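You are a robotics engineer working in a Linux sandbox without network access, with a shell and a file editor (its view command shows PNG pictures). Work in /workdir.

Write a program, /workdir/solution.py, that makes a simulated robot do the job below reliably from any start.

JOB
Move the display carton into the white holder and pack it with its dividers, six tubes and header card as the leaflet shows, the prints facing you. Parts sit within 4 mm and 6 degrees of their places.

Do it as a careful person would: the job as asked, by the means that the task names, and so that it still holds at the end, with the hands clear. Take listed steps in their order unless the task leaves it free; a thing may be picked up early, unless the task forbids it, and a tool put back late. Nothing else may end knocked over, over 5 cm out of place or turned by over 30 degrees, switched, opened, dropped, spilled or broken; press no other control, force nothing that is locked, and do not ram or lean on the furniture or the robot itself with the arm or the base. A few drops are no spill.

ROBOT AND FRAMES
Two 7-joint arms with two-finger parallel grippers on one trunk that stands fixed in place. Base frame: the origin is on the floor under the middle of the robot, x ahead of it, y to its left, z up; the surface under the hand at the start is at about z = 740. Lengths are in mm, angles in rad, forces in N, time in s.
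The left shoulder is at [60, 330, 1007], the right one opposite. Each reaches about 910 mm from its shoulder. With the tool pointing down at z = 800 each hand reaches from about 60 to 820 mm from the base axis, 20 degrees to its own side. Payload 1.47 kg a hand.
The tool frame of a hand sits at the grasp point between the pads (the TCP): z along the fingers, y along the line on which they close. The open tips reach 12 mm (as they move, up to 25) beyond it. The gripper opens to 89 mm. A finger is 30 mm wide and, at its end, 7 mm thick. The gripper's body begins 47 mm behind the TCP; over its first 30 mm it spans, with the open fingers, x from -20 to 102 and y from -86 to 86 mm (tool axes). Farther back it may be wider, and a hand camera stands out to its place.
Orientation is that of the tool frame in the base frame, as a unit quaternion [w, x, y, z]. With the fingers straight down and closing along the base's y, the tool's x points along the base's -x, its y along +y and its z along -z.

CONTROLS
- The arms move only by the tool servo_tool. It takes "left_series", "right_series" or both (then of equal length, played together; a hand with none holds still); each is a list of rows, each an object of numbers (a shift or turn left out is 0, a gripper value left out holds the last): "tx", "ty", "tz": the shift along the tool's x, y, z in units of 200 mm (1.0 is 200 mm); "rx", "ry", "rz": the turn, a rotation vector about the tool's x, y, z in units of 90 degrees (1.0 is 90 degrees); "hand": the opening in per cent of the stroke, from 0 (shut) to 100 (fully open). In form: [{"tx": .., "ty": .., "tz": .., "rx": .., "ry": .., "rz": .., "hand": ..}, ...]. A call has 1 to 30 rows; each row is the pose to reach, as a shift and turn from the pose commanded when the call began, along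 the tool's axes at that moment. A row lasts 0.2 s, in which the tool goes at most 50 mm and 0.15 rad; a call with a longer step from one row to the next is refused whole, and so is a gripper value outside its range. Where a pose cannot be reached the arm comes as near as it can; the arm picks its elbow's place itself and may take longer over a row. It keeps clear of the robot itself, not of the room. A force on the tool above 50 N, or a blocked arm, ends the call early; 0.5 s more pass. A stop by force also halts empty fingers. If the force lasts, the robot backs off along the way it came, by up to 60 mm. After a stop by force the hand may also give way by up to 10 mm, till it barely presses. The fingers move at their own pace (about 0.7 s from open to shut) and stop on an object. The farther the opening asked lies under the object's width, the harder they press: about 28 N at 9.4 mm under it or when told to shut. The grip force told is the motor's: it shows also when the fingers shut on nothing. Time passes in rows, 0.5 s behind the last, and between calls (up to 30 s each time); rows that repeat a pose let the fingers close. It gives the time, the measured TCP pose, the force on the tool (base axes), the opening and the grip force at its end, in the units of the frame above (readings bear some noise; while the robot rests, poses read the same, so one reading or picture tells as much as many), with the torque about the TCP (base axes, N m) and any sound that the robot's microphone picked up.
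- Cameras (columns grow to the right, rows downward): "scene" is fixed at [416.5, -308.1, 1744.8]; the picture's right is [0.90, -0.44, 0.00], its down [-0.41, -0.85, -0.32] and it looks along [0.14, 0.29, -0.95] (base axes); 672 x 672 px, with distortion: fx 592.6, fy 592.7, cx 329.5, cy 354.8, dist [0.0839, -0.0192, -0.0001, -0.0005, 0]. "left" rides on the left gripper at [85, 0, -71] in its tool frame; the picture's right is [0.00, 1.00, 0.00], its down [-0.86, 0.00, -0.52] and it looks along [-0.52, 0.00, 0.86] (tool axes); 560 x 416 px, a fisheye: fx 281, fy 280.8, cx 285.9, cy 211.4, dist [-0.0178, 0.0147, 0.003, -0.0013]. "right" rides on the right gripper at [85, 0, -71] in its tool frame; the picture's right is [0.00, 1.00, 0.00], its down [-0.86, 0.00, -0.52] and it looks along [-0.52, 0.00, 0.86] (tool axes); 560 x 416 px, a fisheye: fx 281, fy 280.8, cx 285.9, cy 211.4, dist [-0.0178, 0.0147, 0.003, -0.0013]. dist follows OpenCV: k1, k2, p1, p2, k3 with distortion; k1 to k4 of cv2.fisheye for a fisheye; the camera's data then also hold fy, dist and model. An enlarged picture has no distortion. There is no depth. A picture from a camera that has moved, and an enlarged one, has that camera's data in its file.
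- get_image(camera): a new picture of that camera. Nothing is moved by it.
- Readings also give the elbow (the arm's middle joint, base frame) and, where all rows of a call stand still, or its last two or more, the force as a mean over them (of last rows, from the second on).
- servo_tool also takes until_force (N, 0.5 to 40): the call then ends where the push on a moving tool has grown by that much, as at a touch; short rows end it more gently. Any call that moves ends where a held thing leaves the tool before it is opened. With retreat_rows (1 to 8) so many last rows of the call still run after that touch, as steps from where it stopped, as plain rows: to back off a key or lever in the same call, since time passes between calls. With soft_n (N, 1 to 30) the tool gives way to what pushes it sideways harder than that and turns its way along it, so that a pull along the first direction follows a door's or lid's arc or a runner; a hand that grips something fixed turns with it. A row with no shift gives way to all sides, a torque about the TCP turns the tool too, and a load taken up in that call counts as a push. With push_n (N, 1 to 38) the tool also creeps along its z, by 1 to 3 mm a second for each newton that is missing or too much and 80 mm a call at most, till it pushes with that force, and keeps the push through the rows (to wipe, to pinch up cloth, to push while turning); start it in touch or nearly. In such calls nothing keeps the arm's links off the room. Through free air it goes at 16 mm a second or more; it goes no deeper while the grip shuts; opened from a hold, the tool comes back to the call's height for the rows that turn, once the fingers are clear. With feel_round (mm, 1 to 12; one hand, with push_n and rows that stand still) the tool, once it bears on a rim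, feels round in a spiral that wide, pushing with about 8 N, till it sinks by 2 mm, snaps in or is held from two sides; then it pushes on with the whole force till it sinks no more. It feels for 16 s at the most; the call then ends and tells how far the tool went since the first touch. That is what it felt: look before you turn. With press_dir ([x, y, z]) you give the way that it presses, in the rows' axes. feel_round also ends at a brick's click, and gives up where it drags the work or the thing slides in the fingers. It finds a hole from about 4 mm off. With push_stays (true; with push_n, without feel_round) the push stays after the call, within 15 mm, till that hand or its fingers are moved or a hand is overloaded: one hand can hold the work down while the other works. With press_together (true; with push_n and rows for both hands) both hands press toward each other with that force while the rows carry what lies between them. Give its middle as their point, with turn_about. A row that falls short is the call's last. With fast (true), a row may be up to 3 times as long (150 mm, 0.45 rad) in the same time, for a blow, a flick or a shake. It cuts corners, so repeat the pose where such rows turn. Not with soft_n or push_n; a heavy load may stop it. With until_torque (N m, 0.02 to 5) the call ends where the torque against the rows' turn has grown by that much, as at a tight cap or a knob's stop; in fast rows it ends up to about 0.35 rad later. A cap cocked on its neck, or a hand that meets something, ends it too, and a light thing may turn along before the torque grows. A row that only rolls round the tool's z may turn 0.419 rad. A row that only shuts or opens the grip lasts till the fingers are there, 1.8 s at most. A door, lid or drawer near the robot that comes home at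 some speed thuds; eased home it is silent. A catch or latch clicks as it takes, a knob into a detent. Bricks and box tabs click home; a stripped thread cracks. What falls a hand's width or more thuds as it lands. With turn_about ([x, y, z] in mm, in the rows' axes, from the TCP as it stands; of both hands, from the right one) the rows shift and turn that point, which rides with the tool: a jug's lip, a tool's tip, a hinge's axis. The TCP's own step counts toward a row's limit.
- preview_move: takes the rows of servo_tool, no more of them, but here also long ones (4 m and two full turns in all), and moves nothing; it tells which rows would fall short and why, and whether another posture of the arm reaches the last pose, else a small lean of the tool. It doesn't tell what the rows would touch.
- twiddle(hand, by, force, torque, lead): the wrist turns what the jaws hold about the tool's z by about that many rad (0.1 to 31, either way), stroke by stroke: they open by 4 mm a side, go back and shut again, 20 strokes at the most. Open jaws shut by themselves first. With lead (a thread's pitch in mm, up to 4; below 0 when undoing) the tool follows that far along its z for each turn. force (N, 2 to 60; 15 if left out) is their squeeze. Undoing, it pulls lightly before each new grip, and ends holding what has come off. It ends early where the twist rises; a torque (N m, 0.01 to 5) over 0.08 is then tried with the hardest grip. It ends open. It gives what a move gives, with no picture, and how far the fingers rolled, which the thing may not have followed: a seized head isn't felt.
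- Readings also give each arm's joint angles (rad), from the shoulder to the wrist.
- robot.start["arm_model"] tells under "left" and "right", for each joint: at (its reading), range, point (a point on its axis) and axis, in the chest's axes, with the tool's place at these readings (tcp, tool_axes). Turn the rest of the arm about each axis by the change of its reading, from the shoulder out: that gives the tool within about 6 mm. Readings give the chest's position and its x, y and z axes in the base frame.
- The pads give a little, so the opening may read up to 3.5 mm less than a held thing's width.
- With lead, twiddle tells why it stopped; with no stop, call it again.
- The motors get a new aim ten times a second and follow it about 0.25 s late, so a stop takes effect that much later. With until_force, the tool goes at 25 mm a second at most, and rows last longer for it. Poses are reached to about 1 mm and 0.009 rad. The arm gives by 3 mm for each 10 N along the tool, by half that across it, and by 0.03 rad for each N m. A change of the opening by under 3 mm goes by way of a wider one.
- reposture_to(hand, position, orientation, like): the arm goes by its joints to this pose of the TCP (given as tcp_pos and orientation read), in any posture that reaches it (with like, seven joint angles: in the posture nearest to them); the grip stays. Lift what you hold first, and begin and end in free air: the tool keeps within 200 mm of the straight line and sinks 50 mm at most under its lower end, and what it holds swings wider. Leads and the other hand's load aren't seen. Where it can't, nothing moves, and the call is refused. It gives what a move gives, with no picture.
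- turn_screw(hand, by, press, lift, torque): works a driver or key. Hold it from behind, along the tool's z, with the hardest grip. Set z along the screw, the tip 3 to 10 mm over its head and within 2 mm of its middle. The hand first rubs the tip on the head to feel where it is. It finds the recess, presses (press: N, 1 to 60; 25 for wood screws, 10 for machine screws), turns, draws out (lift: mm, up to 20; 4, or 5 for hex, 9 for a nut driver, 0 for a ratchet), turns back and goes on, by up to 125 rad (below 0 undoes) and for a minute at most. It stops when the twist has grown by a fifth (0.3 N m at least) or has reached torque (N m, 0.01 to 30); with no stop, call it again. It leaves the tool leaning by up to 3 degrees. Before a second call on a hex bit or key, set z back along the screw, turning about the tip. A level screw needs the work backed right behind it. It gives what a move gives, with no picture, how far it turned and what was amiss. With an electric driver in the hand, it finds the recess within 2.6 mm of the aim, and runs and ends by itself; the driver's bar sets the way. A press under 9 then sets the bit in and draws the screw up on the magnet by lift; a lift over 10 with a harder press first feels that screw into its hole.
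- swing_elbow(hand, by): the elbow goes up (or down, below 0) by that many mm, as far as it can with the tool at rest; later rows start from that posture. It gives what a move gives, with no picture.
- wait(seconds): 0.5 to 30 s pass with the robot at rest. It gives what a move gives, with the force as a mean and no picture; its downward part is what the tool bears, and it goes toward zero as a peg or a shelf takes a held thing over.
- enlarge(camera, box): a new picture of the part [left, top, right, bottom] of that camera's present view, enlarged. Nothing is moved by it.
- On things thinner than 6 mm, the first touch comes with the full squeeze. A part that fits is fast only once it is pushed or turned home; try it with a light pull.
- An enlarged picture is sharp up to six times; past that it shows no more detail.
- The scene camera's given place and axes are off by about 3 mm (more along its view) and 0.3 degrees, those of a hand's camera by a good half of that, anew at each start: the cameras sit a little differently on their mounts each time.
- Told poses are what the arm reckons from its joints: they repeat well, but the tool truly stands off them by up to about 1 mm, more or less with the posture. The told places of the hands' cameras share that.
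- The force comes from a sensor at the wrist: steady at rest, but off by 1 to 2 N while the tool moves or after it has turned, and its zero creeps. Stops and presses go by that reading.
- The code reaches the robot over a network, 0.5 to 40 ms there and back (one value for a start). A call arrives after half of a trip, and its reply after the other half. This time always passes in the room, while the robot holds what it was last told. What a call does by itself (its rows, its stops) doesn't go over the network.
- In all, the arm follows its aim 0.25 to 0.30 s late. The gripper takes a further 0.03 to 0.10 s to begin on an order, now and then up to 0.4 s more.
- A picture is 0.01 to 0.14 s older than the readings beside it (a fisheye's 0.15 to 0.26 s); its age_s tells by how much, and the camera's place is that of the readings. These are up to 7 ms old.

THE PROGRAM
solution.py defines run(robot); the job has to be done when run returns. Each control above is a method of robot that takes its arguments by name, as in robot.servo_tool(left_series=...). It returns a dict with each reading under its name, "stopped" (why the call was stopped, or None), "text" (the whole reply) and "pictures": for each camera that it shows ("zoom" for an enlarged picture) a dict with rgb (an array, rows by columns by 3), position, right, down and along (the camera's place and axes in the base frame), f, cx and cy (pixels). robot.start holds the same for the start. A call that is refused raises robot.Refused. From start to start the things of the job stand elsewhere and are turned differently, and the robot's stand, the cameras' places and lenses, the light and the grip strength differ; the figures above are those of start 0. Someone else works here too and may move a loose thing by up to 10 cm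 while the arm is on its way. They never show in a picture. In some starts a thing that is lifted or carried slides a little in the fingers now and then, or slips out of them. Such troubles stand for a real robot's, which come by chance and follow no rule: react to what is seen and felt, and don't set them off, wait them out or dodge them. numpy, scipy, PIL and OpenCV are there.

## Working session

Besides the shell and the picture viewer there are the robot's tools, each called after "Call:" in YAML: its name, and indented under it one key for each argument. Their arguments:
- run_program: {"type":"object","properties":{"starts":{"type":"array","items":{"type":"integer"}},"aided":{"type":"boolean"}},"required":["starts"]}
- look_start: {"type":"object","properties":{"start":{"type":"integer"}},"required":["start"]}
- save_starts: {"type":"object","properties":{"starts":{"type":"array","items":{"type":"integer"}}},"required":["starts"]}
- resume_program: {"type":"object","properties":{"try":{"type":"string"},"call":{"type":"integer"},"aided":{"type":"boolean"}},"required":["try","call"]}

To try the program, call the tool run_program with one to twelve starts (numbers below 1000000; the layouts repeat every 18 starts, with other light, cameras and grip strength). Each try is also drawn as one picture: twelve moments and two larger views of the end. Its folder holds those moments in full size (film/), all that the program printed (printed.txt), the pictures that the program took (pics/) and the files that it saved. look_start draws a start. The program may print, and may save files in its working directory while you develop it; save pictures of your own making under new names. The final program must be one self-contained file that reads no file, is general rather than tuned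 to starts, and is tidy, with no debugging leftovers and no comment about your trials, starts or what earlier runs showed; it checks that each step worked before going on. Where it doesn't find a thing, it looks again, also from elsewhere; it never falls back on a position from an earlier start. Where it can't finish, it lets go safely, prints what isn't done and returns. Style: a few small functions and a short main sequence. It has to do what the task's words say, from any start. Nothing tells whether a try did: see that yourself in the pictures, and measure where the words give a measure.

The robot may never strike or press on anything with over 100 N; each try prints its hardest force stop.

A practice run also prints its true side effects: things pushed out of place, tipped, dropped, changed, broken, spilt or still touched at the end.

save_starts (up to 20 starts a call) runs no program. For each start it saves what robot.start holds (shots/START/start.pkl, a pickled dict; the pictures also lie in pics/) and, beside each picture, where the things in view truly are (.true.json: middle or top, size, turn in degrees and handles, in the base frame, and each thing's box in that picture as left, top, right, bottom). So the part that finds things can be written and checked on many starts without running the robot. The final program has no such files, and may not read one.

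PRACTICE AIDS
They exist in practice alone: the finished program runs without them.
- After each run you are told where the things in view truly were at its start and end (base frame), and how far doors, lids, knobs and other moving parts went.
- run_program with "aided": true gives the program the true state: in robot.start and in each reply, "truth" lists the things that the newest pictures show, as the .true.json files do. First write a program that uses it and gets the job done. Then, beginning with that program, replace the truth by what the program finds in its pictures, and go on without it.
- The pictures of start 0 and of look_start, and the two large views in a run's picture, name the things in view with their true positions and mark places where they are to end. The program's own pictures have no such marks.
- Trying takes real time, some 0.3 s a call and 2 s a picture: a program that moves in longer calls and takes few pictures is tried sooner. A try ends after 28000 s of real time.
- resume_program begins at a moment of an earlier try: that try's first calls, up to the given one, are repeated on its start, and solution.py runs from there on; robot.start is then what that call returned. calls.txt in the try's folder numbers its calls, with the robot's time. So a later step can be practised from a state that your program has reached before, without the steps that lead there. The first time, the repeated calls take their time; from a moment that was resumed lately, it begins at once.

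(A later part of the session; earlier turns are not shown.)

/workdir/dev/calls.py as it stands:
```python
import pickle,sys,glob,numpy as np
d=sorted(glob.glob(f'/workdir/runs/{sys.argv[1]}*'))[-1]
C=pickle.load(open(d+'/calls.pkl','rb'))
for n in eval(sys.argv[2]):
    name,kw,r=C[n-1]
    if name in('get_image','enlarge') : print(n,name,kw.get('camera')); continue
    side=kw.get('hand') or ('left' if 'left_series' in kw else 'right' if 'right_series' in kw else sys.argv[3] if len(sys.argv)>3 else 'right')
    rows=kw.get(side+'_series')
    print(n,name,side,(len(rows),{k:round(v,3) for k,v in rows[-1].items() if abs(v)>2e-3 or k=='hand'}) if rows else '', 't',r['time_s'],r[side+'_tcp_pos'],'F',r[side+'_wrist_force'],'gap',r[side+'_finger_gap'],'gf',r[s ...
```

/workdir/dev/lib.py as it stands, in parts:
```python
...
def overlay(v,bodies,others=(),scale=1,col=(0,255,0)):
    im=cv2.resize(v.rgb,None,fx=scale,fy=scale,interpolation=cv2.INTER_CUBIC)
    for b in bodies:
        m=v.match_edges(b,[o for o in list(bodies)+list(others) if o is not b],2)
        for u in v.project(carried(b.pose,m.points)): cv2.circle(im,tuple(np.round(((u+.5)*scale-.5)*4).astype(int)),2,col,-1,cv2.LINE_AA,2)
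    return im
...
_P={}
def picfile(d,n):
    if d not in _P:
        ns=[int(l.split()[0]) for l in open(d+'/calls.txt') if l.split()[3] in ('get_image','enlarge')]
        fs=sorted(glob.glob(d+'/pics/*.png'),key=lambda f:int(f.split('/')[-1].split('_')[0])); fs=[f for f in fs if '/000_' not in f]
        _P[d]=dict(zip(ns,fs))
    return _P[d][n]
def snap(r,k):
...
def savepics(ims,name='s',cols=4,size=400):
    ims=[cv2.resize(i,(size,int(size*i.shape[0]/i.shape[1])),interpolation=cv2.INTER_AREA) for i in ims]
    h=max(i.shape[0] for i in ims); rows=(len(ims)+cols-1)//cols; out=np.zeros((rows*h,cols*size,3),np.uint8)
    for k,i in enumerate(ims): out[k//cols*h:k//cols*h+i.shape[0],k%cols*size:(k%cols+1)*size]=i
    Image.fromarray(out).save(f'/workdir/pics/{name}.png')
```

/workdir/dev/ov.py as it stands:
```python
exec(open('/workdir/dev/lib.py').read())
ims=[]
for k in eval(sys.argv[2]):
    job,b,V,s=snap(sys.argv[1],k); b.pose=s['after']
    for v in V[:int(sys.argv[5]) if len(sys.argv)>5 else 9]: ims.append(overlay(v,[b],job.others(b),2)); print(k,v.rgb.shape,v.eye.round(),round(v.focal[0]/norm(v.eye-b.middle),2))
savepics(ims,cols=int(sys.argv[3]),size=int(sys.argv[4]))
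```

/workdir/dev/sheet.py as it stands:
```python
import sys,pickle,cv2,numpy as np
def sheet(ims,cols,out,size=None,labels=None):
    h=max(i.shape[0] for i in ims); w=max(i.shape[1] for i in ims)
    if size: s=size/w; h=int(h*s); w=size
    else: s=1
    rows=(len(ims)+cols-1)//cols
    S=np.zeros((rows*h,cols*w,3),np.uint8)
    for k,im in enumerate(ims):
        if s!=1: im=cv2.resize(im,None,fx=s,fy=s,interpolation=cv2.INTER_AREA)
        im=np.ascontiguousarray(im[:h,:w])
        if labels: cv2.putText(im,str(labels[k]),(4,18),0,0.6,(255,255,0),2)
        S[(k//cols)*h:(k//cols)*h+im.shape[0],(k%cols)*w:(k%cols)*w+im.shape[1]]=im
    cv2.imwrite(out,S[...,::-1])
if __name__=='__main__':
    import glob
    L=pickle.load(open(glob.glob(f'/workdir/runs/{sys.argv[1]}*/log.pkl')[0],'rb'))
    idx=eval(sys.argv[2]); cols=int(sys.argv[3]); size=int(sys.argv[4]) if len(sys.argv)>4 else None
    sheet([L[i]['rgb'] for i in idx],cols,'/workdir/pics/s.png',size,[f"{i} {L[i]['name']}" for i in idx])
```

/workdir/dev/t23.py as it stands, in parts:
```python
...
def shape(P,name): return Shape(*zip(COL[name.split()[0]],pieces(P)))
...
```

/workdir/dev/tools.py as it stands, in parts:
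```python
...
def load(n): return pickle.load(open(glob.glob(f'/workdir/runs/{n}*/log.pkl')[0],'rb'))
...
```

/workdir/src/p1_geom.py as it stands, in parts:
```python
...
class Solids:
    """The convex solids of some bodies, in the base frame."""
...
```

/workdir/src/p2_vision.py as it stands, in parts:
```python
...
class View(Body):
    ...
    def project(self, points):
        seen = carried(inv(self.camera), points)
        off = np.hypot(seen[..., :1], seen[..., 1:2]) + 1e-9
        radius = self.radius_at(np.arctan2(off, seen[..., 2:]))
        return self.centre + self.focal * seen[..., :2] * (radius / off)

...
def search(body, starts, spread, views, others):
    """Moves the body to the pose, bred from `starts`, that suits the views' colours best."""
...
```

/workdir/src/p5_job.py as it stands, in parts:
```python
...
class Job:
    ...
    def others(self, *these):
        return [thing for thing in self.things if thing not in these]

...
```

```bash
cd /workdir/dev; cat > t28.py <<'E'
import re,glob,sys,numpy as np,collections
D=collections.defaultdict(list)
for d in sorted(sum([glob.glob(f'/workdir/runs/{p}*') for p in sys.argv[1:]],[])):
    for l in open(d+'/dbg.txt'):
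        m=re.search(r'see#(\d+) (.*?) (ok|FAIL) (\[.*?\]) \[(.*?)\] y.*ERR\[(.*?)\] y(\S+) t(\S+)',l)
        if not m: continue
        q=eval(m[4]); e=np.array(m[6].split(),float); k='tube' if 'tube' in m[2] else m[2].split()[0]
        D[k].append((max(q),q[0],np.linalg.norm(e),abs(float(m[7])),abs(float(m[8])),int(m[1]),d[-11:]))
for k,v in D.items():
    a=np.array([x[:6] for x in v]); good=(a[:,2]<3.5)&(a[:,3]<4)&(a[:,4]<4); wide=a[:,5]<33
    for nm,sel in (('good survey',good&wide),('good near',good&~wide),('bad',~good)):
        if sel.any(): print(k,nm,sel.sum(),np.percentile(a[sel,0],[0,10,50,90,100]).round(2))
    print('   bad:',[(x[6],x[5],x[0],round(x[2]),round(x[3]),round(x[4])) for x,g in zip(v,good) if not g and k!='carton'][:14])
E
python t28.py 011 012 | sed 's/np.float64//g; s/_start/s/g'; grep -h "see#.*carton" ../runs/012_start{55,64,69}/dbg.txt ../runs/011*/dbg.txt | sed 's/  */ /g' | cut -c1-150; sed -n '/PLAN 8->8/,/PLAN 9/p' ../runs/012_start55/dbg.txt | sed 's/  */ /g' | cut -c1-170 | head -30; python - <<'E'
import pickle
for r,n in (('012_start55',306),('012_start69',393),('012_start61',106)):
    C=pickle.load(open(f'/workdir/runs/{r}/calls.pkl','rb'))
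    for c in C[n-4:n-1]: print(r,c[0],c[1].get('hand'),*[(c[2][s+'_tcp_pos'],c[2][s+'_joint angles']) for s in ('left','right')])
E
```

```text
carton good survey 13 [1.49 1.51 1.61 1.65 1.65]
carton good near 19 [1.38 1.45 1.53 1.68 1.75]
carton bad 31 [0.51 0.96 1.1  1.36 1.45]
   bad: []
header good survey 12 [1.53 1.58 1.72 1.79 1.82]
header good near 19 [1.32 1.34 1.47 1.83 1.86]
header bad 1 [1.36 1.36 1.36 1.36 1.36]
   bad: [('012s64', 69, 1.36, 5, 0, 0)]
long good survey 12 [1.41 1.43 1.45 1.51 1.51]
long good near 18 [1.3  1.31 1.8  1.86 1.88]
   bad: []
short good survey 24 [1.38 1.43 1.52 1.57 1.63]
short good near 36 [1.14 1.34 1.62 1.82 1.85]
short bad 3 [1.5  1.5  1.51 1.71 1.76]
   bad: [('011s57', 42, 1.51, 5, 0, 0), ('011s57', 43, 1.5, 5, 0, 1), ('012s64', 47, 1.76, 4, 0, 0)]
tube good survey 71 [1.21 1.31 1.43 1.54 1.63]
tube good near 181 [1.08 1.26 1.43 1.58 1.68]
tube bad 9 [0.98 1.04 1.27 1.35 1.35]
   bad: [('011s57', 73, 1.06, 22, 6, 17), ('012s55', 15, 1.35, 5, 2, 2), ('012s61', 93, 1.27, 6, 0, 1), ('012s61', 99, 1.32, 4, 0, 1), ('012s64', 16, 1.35, 4, 1, 1), ('012s64', 29, 1.28, 2, 4, 0), ('012s69', 15, 1.27, 4, 1, 2), ('012s69', 51, 0.98, 43, 75, 13), ('012s69', 52, 1.11, 340, 48, 117)]
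[19 24s] see#6 carton ok [1.5, 1.3] [466.4 221.4 740.2] y-122.3 t0.5 moved 902.4/122.3 ERR[-0.6 1.1 0.2] y-0.3 t0.5
[22 55s] see#21 carton ok [1.65, 1.41] [467.4 220.3 740.2] y-122.4 t0.5 moved 1.5/0.1 ERR[0.5 0. 0.2] y-0.4 t0.5
[53 118s] see#35 carton ok [1.45, 1.25] [467.3 221. 740.2] y-122.3 t0.5 moved 0.7/0.0 ERR[0.3 0.7 0.2] y-0.3 t0.5
[66 136s] see#36 carton ok [1.62, 1.27] [608.9 -99.8 821.5] y0.1 t0.5 moved 1.8/0.3 ERR[0.8 1. 0.5] y0.1 t0.5
[73 149s] see#37 carton ok [1.68, 1.36] [607.7 -99.2 745.6] y0.1 t0.1 moved 0.1/0.1 ERR[ 0.6 0.9 -0.4] y0.1 t0.1
[19 24s] see#6 carton ok [1.54, 1.34] [426.6 146.9 740.5] y-56.1 t0.0 moved 867.1/56.1 ERR[1.6 2.9 0.5] y-0.1 t0.0
[22 55s] see#21 carton ok [1.61, 1.37] [425. 145.3 740.5] y-55.9 t0.0 moved 2.3/0.2 ERR[-0. 1.2 0.5] y0.1 t0.0
[80 157s] see#38 carton ok [1.54, 1.23] [425.5 145.3 740.5] y-55.8 t0.0 moved 0.5/0.1 ERR[0.4 1.3 0.5] y0.2 t0.0
[95 175s] see#39 carton ok [1.64, 1.27] [607.8 -47.1 822.4] y0.2 t0.5 moved 0.6/0.3 ERR[0.8 1.6 0.4] y0.2 t0.5
[102 189s] see#40 carton ok [1.75, 1.41] [607.7 -47.8 746. ] y0.3 t0.2 moved 0.2/0.1 ERR[ 0.7 2.1 -0. ] y0.3 t0.2
[19 25s] see#8 carton ok [1.55, 1.29] [534.4 381.9 739.8] y-56.7 t1.1 moved 989.7/56.7 ERR[ 0.7 0.4 -0.2] y0.3 t1.1
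[22 56s] see#23 carton ok [1.56, 1.29] [534.4 381.7 739.8] y-56.7 t1.1 moved 0.2/0.0 ERR[ 0.7 0.2 -0.2] y0.3 t1.1
[73 149s] see#38 carton ok [1.45, 1.12] [533.8 381.3 739.8] y-56.6 t1.1 moved 0.7/0.2 ERR[ 0.2 -0.2 -0.2] y0.4 t1.1
[87 167s] see#39 carton ok [1.5, 1.26] [659.1 2.1 823.7] y-0.2 t1.2 moved 0.7/1.0 ERR[1.5 0.7 0.7] y-0.2 t0.2
[94 181s] see#40 carton ok [1.52, 1.2] [659. 2.4 746.3] y-0.0 t0.4 moved 1.5/0.1 ERR[1.8 1.6 0.3] y-0.0 t0.4
[19 24s] see#6 carton ok [1.61, 1.38] [456.3 108.2 740.1] y142.8 t0.2 moved 876.1/142.8 ERR[0.3 1.1 0.1] y-0.2 t0.2
[22 55s] see#21 carton ok [1.64] [455.9 108. 740.1] y143.0 t0.2 moved 0.4/0.2 ERR[-0.1 0.9 0.1] y0.0 t0.2
[32 81s] see#32 carton ok [1.49] [456.3 107.1 740.1] y143.0 t0.2 moved 1.0/0.0 ERR[0.3 0. 0.1] y-0.0 t0.2
[42 97s] see#33 carton ok [1.53] [606.7 -95.7 821.8] y0.4 t0.5 moved 2.2/0.4 ERR[-0.4 1. -0.2] y0.4 t0.5
[49 110s] see#34 carton ok [1.62] [606.7 -97.9 746. ] y-0.1 t0.2 moved 0.4/0.2 ERR[-0.4 1. 0. ] y-0.1 t0.2
[18 24s] see#6 carton ok [1.65, 1.49] [354.9 184.5 740.4] y155.2 t0.2 moved 841.5/155.2 ERR[-0. -0.6 0.4] y0.2 t0.2
[21 55s] see#21 carton ok [1.65] [355.3 185.3 740.4] y154.9 t0.2 moved 0.9/0.2 ERR[0.4 0.2 0.4] y-0.1 t0.2
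[57 123s] see#35 carton ok [1.5] [354.7 184.3 740.4] y155.0 t0.2 moved 1.1/0.0 ERR[-0.2 -0.8 0.4] y-0.0 t0.2
[68 141s] see#36 carton ok [1.61] [608. 50. 823.1] y-0.4 t0.3 moved 0.4/0.3 ERR[ 0.9 -0.1 0.1] y-0.4 t0.3
[75 155s] see#37 carton ok [1.69] [607.6 50. 746.2] y-0.4 t0.3 moved 0.1/0.2 ERR[ 0.4 -0. 0.2] y-0.4 t0.3
[266 439s] PLAN 8->8 R+ green tube c302 w31 [ 714.3 -223.6 756.5] y92.9 t96.6 lean 11/0 cpu 2
[267 443s] route right [937, 951, 951, 910, 855]
[274 450s] see#59 green tube ok [1.29] [ 713.6 -222.9 756.9] y94.0 t96.0 moved 1.6/5.2 ERR[0.7 0.6 0.7] y-0.0 t-0.0
[277 452s] misfit 8 37.58
[280 460s] grasp right gap 30.9 extra 9.7 F [-0.4, -0.7, 1.6]
[281 464s] route right [847, 902, 957, 953, 898, 843]
[288 473s] route left [1095, 941]
[293 476s] see#60 green tube ok [1.27] [400.1 -41.5 827.9] y102.9 t52.4 moved 1.9/0.3 ERR[-0.2 1.3 0.9] y0.9 t-0.6
[296 483s] grasp left gap 9.7 extra 0.5 F [-0.3, -0.3, 0.4]
[298 486s] route right [890, 921, 1095]
[302 491s] route left [897, 934, 960, 960, 937]
[306 498s] REFUSED reposture_to it found no way there; nothing moved
[306 498s] MISHAP it found no way there; nothing moved
[306 498s] PUT AWAY
[306 498s] route left [999, 980, 928]
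[311 504s] see#61 green tube ok [1.44] [362.4 -58.6 813.8] y135.6 t0.7 moved 1.9/0.9 ERR[0.1 0.6 0.8] y0.6 t-0.3
[315 516s] LET GO
[316 518s] SURVEY
[316 518s] route left [1004, 1173]
[318 523s] route right [1095, 1173]
[322 527s] route left [1173, 1095]
[323 530s] route right [1173, 1095]
[327 534s] see#62 green tube ok [1.65] [362.4 -59. 739.3] y136.1 t0.7 moved 0.7/1.3 ERR[ 0.4 0.3 -0.7] y1.1 t0.7
[327 534s] PLAN 8->8 R green tube c14 w10 [362.4 -59. 739.3] y136.1 t0.7 lean 1/0 cpu 2
[328 538s] route right [1094, 928]
[333 544s] see#63 green tube ok [1.29] [363.4 -57.5 739.3] y135.8 t0.7 moved 1.8/0.3 ERR[ 1.4 1.8 -0.7] y0.8 t0.7
[336 545s] misfit 8 56.53
[339 552s] grasp right gap 10.5 extra 0.2 F [0.0, -0.1, -0.1]
[340 554s] route right [929, 984, 1039, 1043, 992, 937]
[348 562s] see#64 green tube ok [1.46] [ 587.1 -101.4 825.2] y-179.6 t0.4 moved 2.6/0.3 ERR[0.8 0.9 0.2] y0.4 t0.4
012_start55 reposture_to left ([407.3, 45.5, 934.1], [0.258, -0.18, 0.134, 2.548, 1.382, 0.846, 2.808]) ([383.9, -378.4, 1095.5], [-0.262, -0.581, 0.0, 2.225, 0.161, 1.421, 2.019])
012_start55 reposture_to left ([406.7, 45.3, 960.6], [0.251, -0.241, 0.134, 2.536, 1.321, 0.874, 2.899]) ([383.9, -378.4, 1095.5], [-0.262, -0.581, 0.0, 2.225, 0.161, 1.421, 2.019])
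012_start55 reposture_to left ([490.7, -64.6, 998.8], [0.433, 0.3, 0.106, 1.682, 0.649, 1.168, 1.016]) ([384.3, -377.9, 1095.4], [-0.262, -0.579, 0.002, 2.225, 0.161, 1.419, 2.021])
012_start69 reposture_to left ([400.9, 48.3, 950.9], [0.283, -0.204, 0.08, 2.52, 1.257, 0.925, 2.669]) ([384.0, -378.0, 1095.8], [-0.286, -0.583, 0.016, 2.229, 0.175, 1.419, 2.009])
012_start69 reposture_to left ([399.0, 48.8, 1059.3], [0.257, -0.419, 0.079, 2.442, 1.121, 1.026, 2.882]) ([383.9, -378.0, 1095.8], [-0.286, -0.585, 0.016, 2.229, 0.175, 1.419, 2.009])
012_start69 reposture_to left ([515.2, -16.5, 1096.7], [0.415, 0.143, 0.044, 1.625, 0.559, 1.229, 0.948]) ([383.9, -378.0, 1095.8], [-0.286, -0.583, 0.016, 2.229, 0.175, 1.419, 2.009])
012_start61 servo_tool None ([384.0, 278.0, 1095.1], [0.059, -0.62, 0.01, 2.262, 0.131, 1.372, 2.347]) ([552.2, -43.0, 874.9], [0.632, 0.286, -0.012, 2.065, -0.752, 0.599, -0.302])
012_start61 reposture_to right ([383.9, 277.9, 1095.2], [0.059, -0.62, 0.01, 2.262, 0.131, 1.372, 2.347]) ([552.3, -43.0, 929.8], [0.616, 0.194, 0.023, 2.026, -0.654, 0.709, -0.417])
012_start61 reposture_to right ([384.0, 277.9, 1095.1], [0.059, -0.62, 0.01, 2.262, 0.131, 1.372, 2.347]) ([552.4, -43.2, 984.5], [0.609, 0.126, 0.044, 1.96, -0.578, 0.827, -0.513])
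```

```bash
cd /workdir/dev; python - <<'E'
import pickle,glob,numpy as np
np.set_printoptions(precision=2,suppress=True,linewidth=200)
R=[]
for d in sorted(glob.glob('/workdir/runs/01[012]*')):
    C=pickle.load(open(d+'/calls.pkl','rb'))
    for p,c in zip(C,C[1:]):
        if c[0]=='reposture_to':
            s=c[1]['hand']; a=np.array(p[2][s+'_joint angles']); b=np.array(c[2][s+'_joint angles']); l=np.array(c[1]['like'])
            R.append((abs(b-a)[6],abs(b-l).max(),a,b,p[2][s+'_finger_gap'],c[2]['time_s']-p[2]['time_s'],d[-7:],s))
print(len(R))
for r in sorted(R,key=lambda r:-r[0])[:12]: print(round(r[0],2),round(r[1],2),r[2][4:],r[3][4:],r[4],round(r[5],1),r[6],r[7])
print()
for r in sorted(R,key=lambda r:-r[1])[:5]: print(round(r[0],2),round(r[1],2),r[2],r[3],r[4],r[6])
print('held')
for r in sorted([r for r in R if r[4]<12],key=lambda r:-r[0])[:14]: print(round(r[0],2),round(r[1],2),r[2][4:],r[3][4:],r[4],round(r[5],1),r[6],r[7])
E
```

```text
Traceback (most recent call last):
  File "<stdin>", line 8, in <module>
KeyError: 'right_joint angles'
```

```bash
cd /workdir/dev; cat > t29.py <<'E'
import pickle,glob,numpy as np
np.set_printoptions(precision=2,suppress=True,linewidth=200)
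R=[]
for d in sorted(glob.glob('/workdir/runs/01[012]*')):
    C=pickle.load(open(d+'/calls.pkl','rb')); S={}
    for c in C:
        p=dict(S); S.update(c[2])
        if c[0]=='reposture_to' and p:
            s=c[1]['hand']; a=np.array(p[s+'_joint angles']); b=np.array(c[2][s+'_joint angles']); l=np.array(c[1]['like'])
            R.append((abs(b-a)[6],abs(b-l).max(),a,b,p[s+'_finger_gap'],c[2]['time_s']-p['time_s'],d[-7:],s))
print(len(R))
for r in sorted(R,key=lambda r:-r[0])[:8]: print(round(r[0],2),round(r[1],2),r[2][4:],r[3][4:],r[4],round(r[5],1),r[6],r[7])
print()
for r in sorted(R,key=lambda r:-r[1])[:5]: print(round(r[0],2),round(r[1],2),r[2],r[3],r[4],r[6])
print('held')
for r in sorted([r for r in R if r[4]<11],key=lambda r:-r[0])[:14]: print(round(r[0],2),round(r[1],2),r[2][4:],r[3][4:],r[4],round(r[5],1),r[6],r[7])
E
python t29.py
```

```text
1040
4.39 0.02 [ 0.95  1.22 -2.38] [0.17 1.42 2.01] 46.3 5.7 start61 right
4.39 0.02 [ 0.95  1.23 -2.38] [0.17 1.42 2.  ] 46.1 5.7 start61 right
4.07 0.07 [0.13 1.37 2.35] [ 0.26  0.9  -1.73] 35.5 5.4 start61 left
3.31 0.04 [0.22 1.38 1.9 ] [-0.05  1.13 -1.42] 10.9 4.5 start69 left
3.28 0.02 [ 0.05  1.1  -1.27] [0.17 1.42 2.01] 35.6 8.8 start57 right
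3.19 0.01 [-0.1   1.44 -2.73] [-0.26  0.93  0.47] 88.8 4.3 start61 left
3.19 0.01 [-0.12  1.3  -2.73] [-0.25  0.93  0.46] 88.9 4.3 start64 left
3.12 0.03 [0.13 1.38 2.35] [-0.01  0.92 -0.77] 35.5 4.4 start61 left

0.31 1.87 [ 0.28  0.76 -0.03  0.76 -0.11  1.49  0.83] [ 0.29  0.61 -0.05  1.01 -0.06  1.36  0.52] 10.4 start57
0.05 0.79 [ 0.31 -0.06 -0.1   2.59  0.5   0.89 -0.22] [ 0.29 -0.06 -0.1   2.59  0.54  0.9  -0.16] 10.1 start61
0.18 0.37 [ 0.35  0.35  0.03  1.61 -0.01  1.16  0.33] [ 0.38 -0.01  0.11  2.13  0.    1.01  0.15] 35.3 start57
1.48 0.35 [ 0.88  0.41  0.05  1.7  -0.51  1.02 -1.38] [ 1.07  0.52  0.02  1.65 -0.73  1.19  0.1 ] 36.7 start57
1.34 0.15 [0.43 0.01 0.19 2.27 0.62 0.87 1.31] [ 0.6   0.08  0.15  2.06 -0.01  1.   -0.03] 9.9 start69
held
3.31 0.04 [0.22 1.38 1.9 ] [-0.05  1.13 -1.42] 10.9 4.5 start69 left
3.05 0.02 [-0.01  1.28 -1.03] [0.01 1.45 2.01] 6.0 4.4 start61 right
2.96 0.04 [0.01 1.14 1.81] [-0.02  1.25 -1.15] 9.6 4.1 start61 right
2.67 0.03 [0.01 1.24 1.49] [-0.01  1.24 -1.19] 9.7 3.7 start55 right
2.55 0.12 [0.56 1.23 0.95] [ 0.    1.15 -1.6 ] 10.2 4.0 start69 left
2.46 0.08 [0.65 1.17 1.02] [-0.    1.14 -1.45] 9.7 3.9 start55 left
2.3 0.0 [ 0.13  1.14 -1.52] [-0.1   1.23  0.78] 2.7 3.3 start55 left
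2.27 0.03 [ 0.13  1.14 -1.51] [-0.08  1.22  0.76] 2.9 3.3 start57 left
2.26 0.04 [ 0.13  1.21 -1.51] [-0.07  1.24  0.76] 2.9 3.3 start57 left
2.16 0.01 [-0.01  1.15 -1.5 ] [-0.    1.33  0.66] 2.9 3.1 start64 left
2.13 0.03 [-0.01  1.14 -1.49] [0.02 1.31 0.64] 2.9 3.1 start61 left
2.11 0.01 [-0.03  1.26 -1.56] [0.01 1.37 0.54] 2.9 3.1 start69 left
2.0 0.02 [-0.02  1.56  0.76] [-0.    1.4  -1.24] 10.4 3.0 start57 right
1.97 0.01 [-0.01  1.18 -1.5 ] [-0.26  0.93  0.47] 0.0 3.1 start59 left
```

```bash
cd /workdir/dev; sed -n '/PLAN 9->9/,/PLAN 10/p' ../runs/012_start69/dbg.txt | sed 's/  */ /g' | cut -c1-130 | sed -n '8,18p'; sed -n '/^\[102 /,/^\[107 /p' ../runs/012_start61/dbg.txt | cut -c1-120; python - <<'E'
import pickle,numpy as np
for r,n in (('012_start55',306),('012_start69',393)):
    C=pickle.load(open(f'/workdir/runs/{r}/calls.pkl','rb'))
    for c in C[n-2:n]: print(r,c[0],{k:np.round(v,2).tolist() for k,v in c[1].items() if k!='hand'}, c[2]['text'][-200:].split('\n')[-1])
E
sed -n '/^\[18[0-9] /,/^\[200 /p' ../runs/012_start69/dbg.txt | sed 's/  */ /g' | cut -c1-170 | head -12; sed -n '/^\[281 /,/^\[283 /p' ../runs/012_start69/dbg.txt | sed 's/  */ /g' | cut -c1-170 | head -5; sed -n '/^\[55[0-9] /,/^\[611 /p' ../runs/012_start61/dbg.txt | sed 's/  */ /g' | cut -c1-150 | grep -v "SURVEY\|1173" | head -30;  python calls.py 012_start61 "list(range(563,571))+list(range(594,598))" left | cut -c1-170
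```

```text
[375 635s] route left [1095, 943]
[380 638s] see#72 pink tube ok [1.33] [400.1 -42. 827.7] y91.2 t53.1 moved 1.4/2.7 ERR[0.6 0.1 0.1] y0.2 t0.1
[383 645s] grasp left gap 10.2 extra 0.1 F [-0.1, -0.2, 0.2]
[385 648s] route right [889, 905, 1095]
[389 656s] route left [894, 949, 1060, 1065, 1001, 938]
[393 664s] REFUSED reposture_to it found no way there; nothing moved
[393 664s] MISHAP it found no way there; nothing moved
[393 664s] PUT AWAY
[393 664s] route left [1096, 983, 928]
[398 671s] see#73 pink tube ok [1.32] [412.9 1.9 816.6] y135.5 t0.4 moved 1.7/0.6 ERR[0.1 0.6 1.6] y0.5 t0.4
[402 683s] LET GO
[102 194s]    grasp right gap 10.3 extra 0.1 F [-2.5, -0.9, 1.5]
[103 196s]    route right [874, 929, 984, 991, 938, 883]
[106 198s] REFUSED reposture_to it found no way there; nothing moved
[106 198s] MISHAP it found no way there; nothing moved
[106 198s] PUT AWAY
[106 198s] MISHAP no clear way
[106 198s] LET GO
[107 208s]    slide {'step': 5, 'touch': 4} off [-0.2 -0.4 57. ] 0.1 F [-0.3  0.2  0.6] gap 6.0
012_start55 reposture_to {'position': [490.77, -64.57, 998.55], 'orientation': [0.22, 0.89, 0.34, -0.22], 'like': [0.47, 0.3, 0.07, 1.68, 0.66, 1.18, 1.0]} chest axes: [[1.0, 0.0, 0.0], [0.0, 1.0, 0.0], [0.0, 0.0, 1.0]]
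012_start55 reposture_to {'position': [362.77, -59.02, 980.15], 'orientation': [0.0, -0.38, 0.92, -0.0], 'like': [0.91, 0.07, 0.0, 1.92, -0.0, 1.15, -1.45]} chest axes: [[1.0, 0.0, 0.0], [0.0, 1.0, 0.0], [0.0, 0.0, 1.0]]
012_start69 reposture_to {'position': [515.15, -16.38, 1097.36], 'orientation': [0.25, 0.91, 0.3, -0.12], 'like': [0.41, 0.14, 0.04, 1.62, 0.56, 1.24, 0.94]} chest axes: [[1.0, 0.0, 0.0], [0.0, 1.0, 0.0], [0.0, 0.0, 1.0]]
012_start69 reposture_to {'position': [413.18, 1.6, 983.02], 'orientation': [0.0, -0.38, 0.92, -0.0], 'like': [0.75, 0.03, 0.0, 1.96, 0.0, 1.15, -1.61]} chest axes: [[1.0, 0.0, 0.0], [0.0, 1.0, 0.0], [0.0, 0.0, 1.0]]
[181 310s] route right [1095, 917]
[186 316s] see#50 cream tube ok [1.26] [780.5 -9.6 740. ] y101.1 t0.0 moved 0.7/1.0 ERR[0.5 1.4 0. ] y-0.9 t0.0
[189 317s] low [('pink tube', 0.25, 2811)] GONE ['pink tube']
[189 317s] see#51 pink tube FAIL [0.91, 0.98] [ 680.8 -471.4 748.8] y-161.0 t84.9 moved 1056.4/172.4 ERR[-37.4 -21.4 5.1] y-75.0 t-13.1
[189 317s] see#52 pink tube ok [1.1, 1.11] [955.4 266.1 774.6] y150.4 t116.7 moved 1240.0/167.9 ERR[222.1 252.6 -50.9] y48.4 t116.7
[189 317s] PLAN 4->4 R cream tube c26 w10 [780.5 -9.6 740. ] y101.1 t0.0 lean 30/30 cpu 1
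[192 324s] see#53 cream tube ok [1.25] [780.7 -9.7 740. ] y101.2 t0.0 moved 0.2/0.0 ERR[0.7 1.3 0. ] y-0.8 t0.0
[195 326s] misfit 4 30.05
[198 333s] grasp right gap 12.2 extra 0.3 F [0.0, 0.1, 0.0]
[199 336s] route right [927, 982, 991, 937]
[205 344s] see#54 cream tube ok [1.32] [679.5 48.8 828.2] y-179.0 t1.0 moved 1.8/1.3 ERR[1.5 1.2 1.2] y0.0 t0.0
[212 358s] see#55 cream tube ok [1.34] [678.5 50.2 749.2] y-179.5 t0.4 moved 0.6/0.6 ERR[1.2 0.5 0.2] y0.5 t0.4
[281 472s] low [('pink tube', 0.02, 1335)] GONE ['pink tube']
[281 472s] see#63 pink tube ok [1.68] [ 661.8 -411.6 754.9] y-86.8 t96.9 moved 1066.5/123.6 ERR[ 1.9 -0.1 -1.2] y-0.8 t-1.1
[281 472s] PLAN 7->7 L+ cream tube c281 w31 [606.7 135.4 758.8] y97.4 t97.6 lean 11/10 cpu 5
[281 472s] route left [855, 857]
[285 481s] see#64 cream tube ok [1.08, 1.08, 1.08] [606.5 134.7 759.3] y97.1 t97.9 moved 0.8/0.5 ERR[ 1.1 -1.3 2.1] y-0.9 t-0.1
[555 964s] route left [1095, 942]
[560 968s] see#91 cream tube ok [1.26] [ 400.9 -171.6 825.3] y-90.1 t53.0 moved 2.1/0.7 ERR[ 0.7 0.5 -0.2] y-0.1 t-0.0
[563 975s] grasp left gap 10.1 extra -0.6 F [-0.2, -0.3, -0.1]
[565 978s] route right [890, 905, 1095]
[568 986s] route left [893, 948, 959, 960, 938]
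[569 989s] stopped: stopped (left hand): the held thing left the tool; the commanded pose is now the measured one
[569 989s] sound: thud
[569 989s] MISHAP stopped (left hand): the held thing left the tool; the commanded pose is now the measured one
[569 989s] LET GO
[570 990s] stopped: stopped in row 1 (left hand): the held thing left the tool; the commanded pose is now the measured one
[570 990s] MISHAP stopped in row 1 (left hand): the held thing left the tool; the commanded pose is now the measured one
[578 1004s] route left [1174, 1095]
[582 1008s] low [('cream tube', 0.05, 7341)] GONE ['cream tube']
[582 1008s] see#92 cream tube ok [1.62] [ 391.1 -185.3 755. ] y94.3 t97.2 moved 830.7/127.3 ERR[-0.3 0.3 -1.4] y0.3 t-0.8
[582 1008s] PLAN 7->7 R+ cream tube c275 w31 [ 391.1 -185.3 755. ] y94.3 t97.2 lean 8/1 cpu 4
[583 1016s] route right [1094, 904, 854]
[588 1022s] see#93 cream tube ok [1.27] [ 392.1 -190.1 752.4] y94.2 t97.1 moved 5.5/1.1 ERR[ 0.4 -4.5 -3.9] y0.2 t-0.9
[591 1024s] misfit 7 79.50
[594 1031s] grasp right gap 31.7 extra 9.9 F [-0.2, 0.0, 0.4]
[595 1034s] route right [843, 843]
[596 1036s] sound: thud
[597 1037s] stopped: stopped (right hand): the held thing left the tool; the commanded pose is now the measured one
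[597 1037s] MISHAP stopped (right hand): the held thing left the tool; the commanded pose is now the measured one
[597 1037s] LET GO
[605 1048s] route left [1172, 1095]
[610 1055s] low [('cream tube', 0.0, 13583)] GONE ['cream tube']
[610 1055s] see#94 cream tube ok [1.43] [ 343.6 -183.2 755.7] y176.8 t97.8 moved 766.8/178.0 ERR[ 0.2 2. -1.3] y-0.2 t-0.2
[610 1055s] PLAN 7->7 R+ cream tube c275 w31 [ 343.6 -183.2 755.7] y176.8 t97.8 lean 7/1 cpu 3
[611 1062s] route right [1095, 904, 855]
563 servo_tool right (2, {'hand': 51.802}) t 976.3 [400.1, -177.2, 843.8] F [0.5, 0.8, 0.2] gap 46.3 gf 0.1 
564 servo_tool right (4, {'tz': -0.38}) t 977.7 [399.9, -237.2, 890.1] F [0.6, 0.7, 0.1] gap 46.3 gf 0.0 
565 reposture_to right  t 978.6 [400.9, -236.7, 905.4] F [0.6, 0.7, 0.0] gap 46.3 gf 0.1 
566 reposture_to right  t 984.3 [384.2, -377.8, 1095.3] F [0.7, 1.2, 0.7] gap 46.3 gf 0.0 
567 servo_tool right (2, {'hand': 99.099}) t 985.6 [384.2, -377.8, 1095.2] F [0.7, 1.2, 0.6] gap 88.3 gf 0.1 
568 reposture_to left  t 989.4 [399.9, -81.5, 948.2] F [0.1, -0.1, -0.3] gap 0.0 gf 21.2 stopped (left hand): the held thing left the tool; the comma
569 servo_tool left (10, {'tz': -0.38}) t 990.1 [399.5, -81.2, 948.0] F [-0.2, 0.0, 0.1] gap 0.0 gf 21.3 stopped in row 1 (left hand): the held thing left the tool; 
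570 reposture_to left  t 992.2 [448.1, 16.9, 1048.7] F [1.6, 1.5, 1.8] gap 0.0 gf 20.7 
594 servo_tool right (10, {'tx': -0.052, 'tz': -0.376}) t 1034.0 [392.7, -198.3, 843.4] F [0.2, 0.0, -0.8] gap 31.7 gf 27.6 
595 reposture_to right  t 1036.4 [353.7, -196.6, 819.6] F [0.0, -0.7, -0.5] gap 10.1 gf 2.8 
596 reposture_to right  t 1037.4 [354.0, -194.9, 819.5] F [0.1, -1.1, -0.7] gap 0.0 gf 22.5 stopped (right hand): the held thing left the tool; the comm
597 servo_tool right (10, {'tz': -0.38}) t 1040.0 [375.0, -220.9, 888.2] F [0.1, -0.8, -0.6] gap 0.0 gf 22.1 
```

```bash
cd /workdir/dev; python ov.py 012_start61 "[37,43,51]" 4 400 4 | head -4;
```

```text
37 (416, 560, 3) [ 528.  198. 1282.] 0.51
37 (416, 560, 3) [ 531. -300. 1282.] 0.51
37 (416, 560, 3) [ 320.  351. 1153.] 0.47
37 (416, 560, 3) [ 318. -451. 1150.] 0.46Traceback (most recent call last):
  File "/workdir/dev/ov.py", line 4, in <module>
    job,b,V,s=snap(sys.argv[1],k); b.pose=s['after']
              ~~~~^^^^^^^^^^^^^^^
  File "<string>", line 60, in snap
  File "<string>", line 54, in picfile
KeyError: 147
```

View /workdir/pics/s.png

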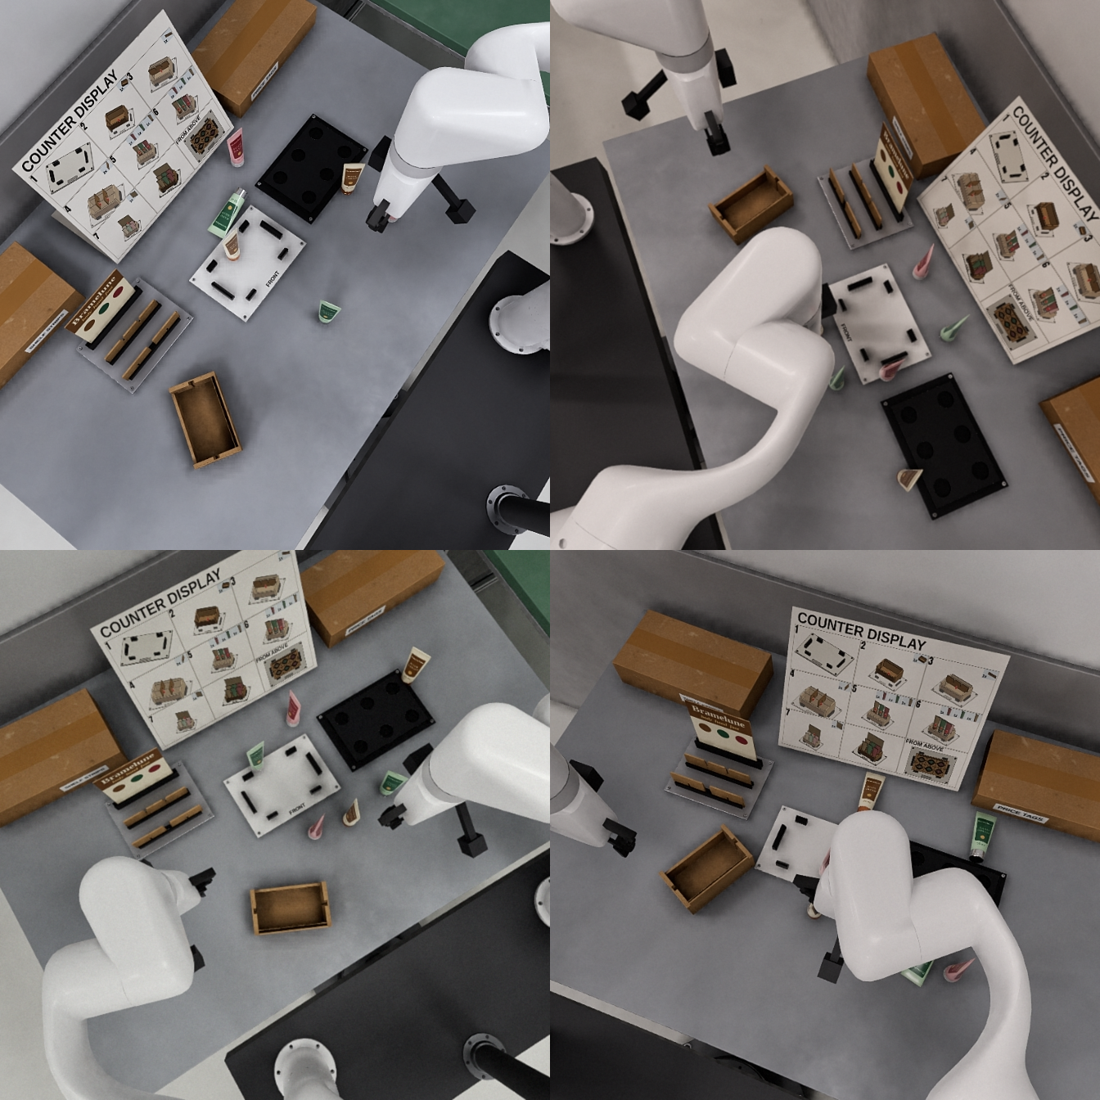

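```bash
cd /workdir/dev; python - <<'E'
s=open('lib.py').read()
s=s.replace("""        _P[d]=dict(zip(ns,fs))
    return _P[d][n]""","""        _P[d]=dict(zip(ns,fs)); _P[d]['ref']=[int(l[1:].split()[0]) for l in open(d+'/dbg.txt') if 'REFUSED' in l]
    return _P[d][n-sum(r<n for r in _P[d]['ref'])]""")
open('lib.py','w').write(s)
E
cat > ov.py <<'E'
exec(open('/workdir/dev/lib.py').read())
def crop(v,b,others,size=400,pose_=None):
    px=v.project(np.vstack(Solids([b]).corners)); c=(px.min(0)+px.max(0))/2; h=max(np.ptp(px,axis=0).max()*0.75,30); sc=max(1,int(size/(2*h))+1)
    im=overlay(v,[b],others,sc); im=cv2.copyMakeBorder(im,2000,2000,2000,2000,cv2.BORDER_CONSTANT)
    x,y,h=int(c[0]*sc)+2000,int(c[1]*sc)+2000,min(int(h*sc),1900); x,y=np.clip(x,h,im.shape[1]-h),np.clip(y,h,im.shape[0]-h)
    return im[y-h:y+h,x-h:x+h]
if 'ov.py' in sys.argv[0]:
    ims=[]
    for k in eval(sys.argv[2]):
        job,b,V,s=snap(sys.argv[1],k); b.pose=s['after']
        for v in V[:int(sys.argv[5]) if len(sys.argv)>5 else 9]: ims.append(crop(v,b,job.others(b)))
    savepics(ims,cols=int(sys.argv[3]),size=int(sys.argv[4]))
E
python ov.py 012_start61 "[37,43,51,52,53]" 4 300 4
```

```text
(no output)
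```

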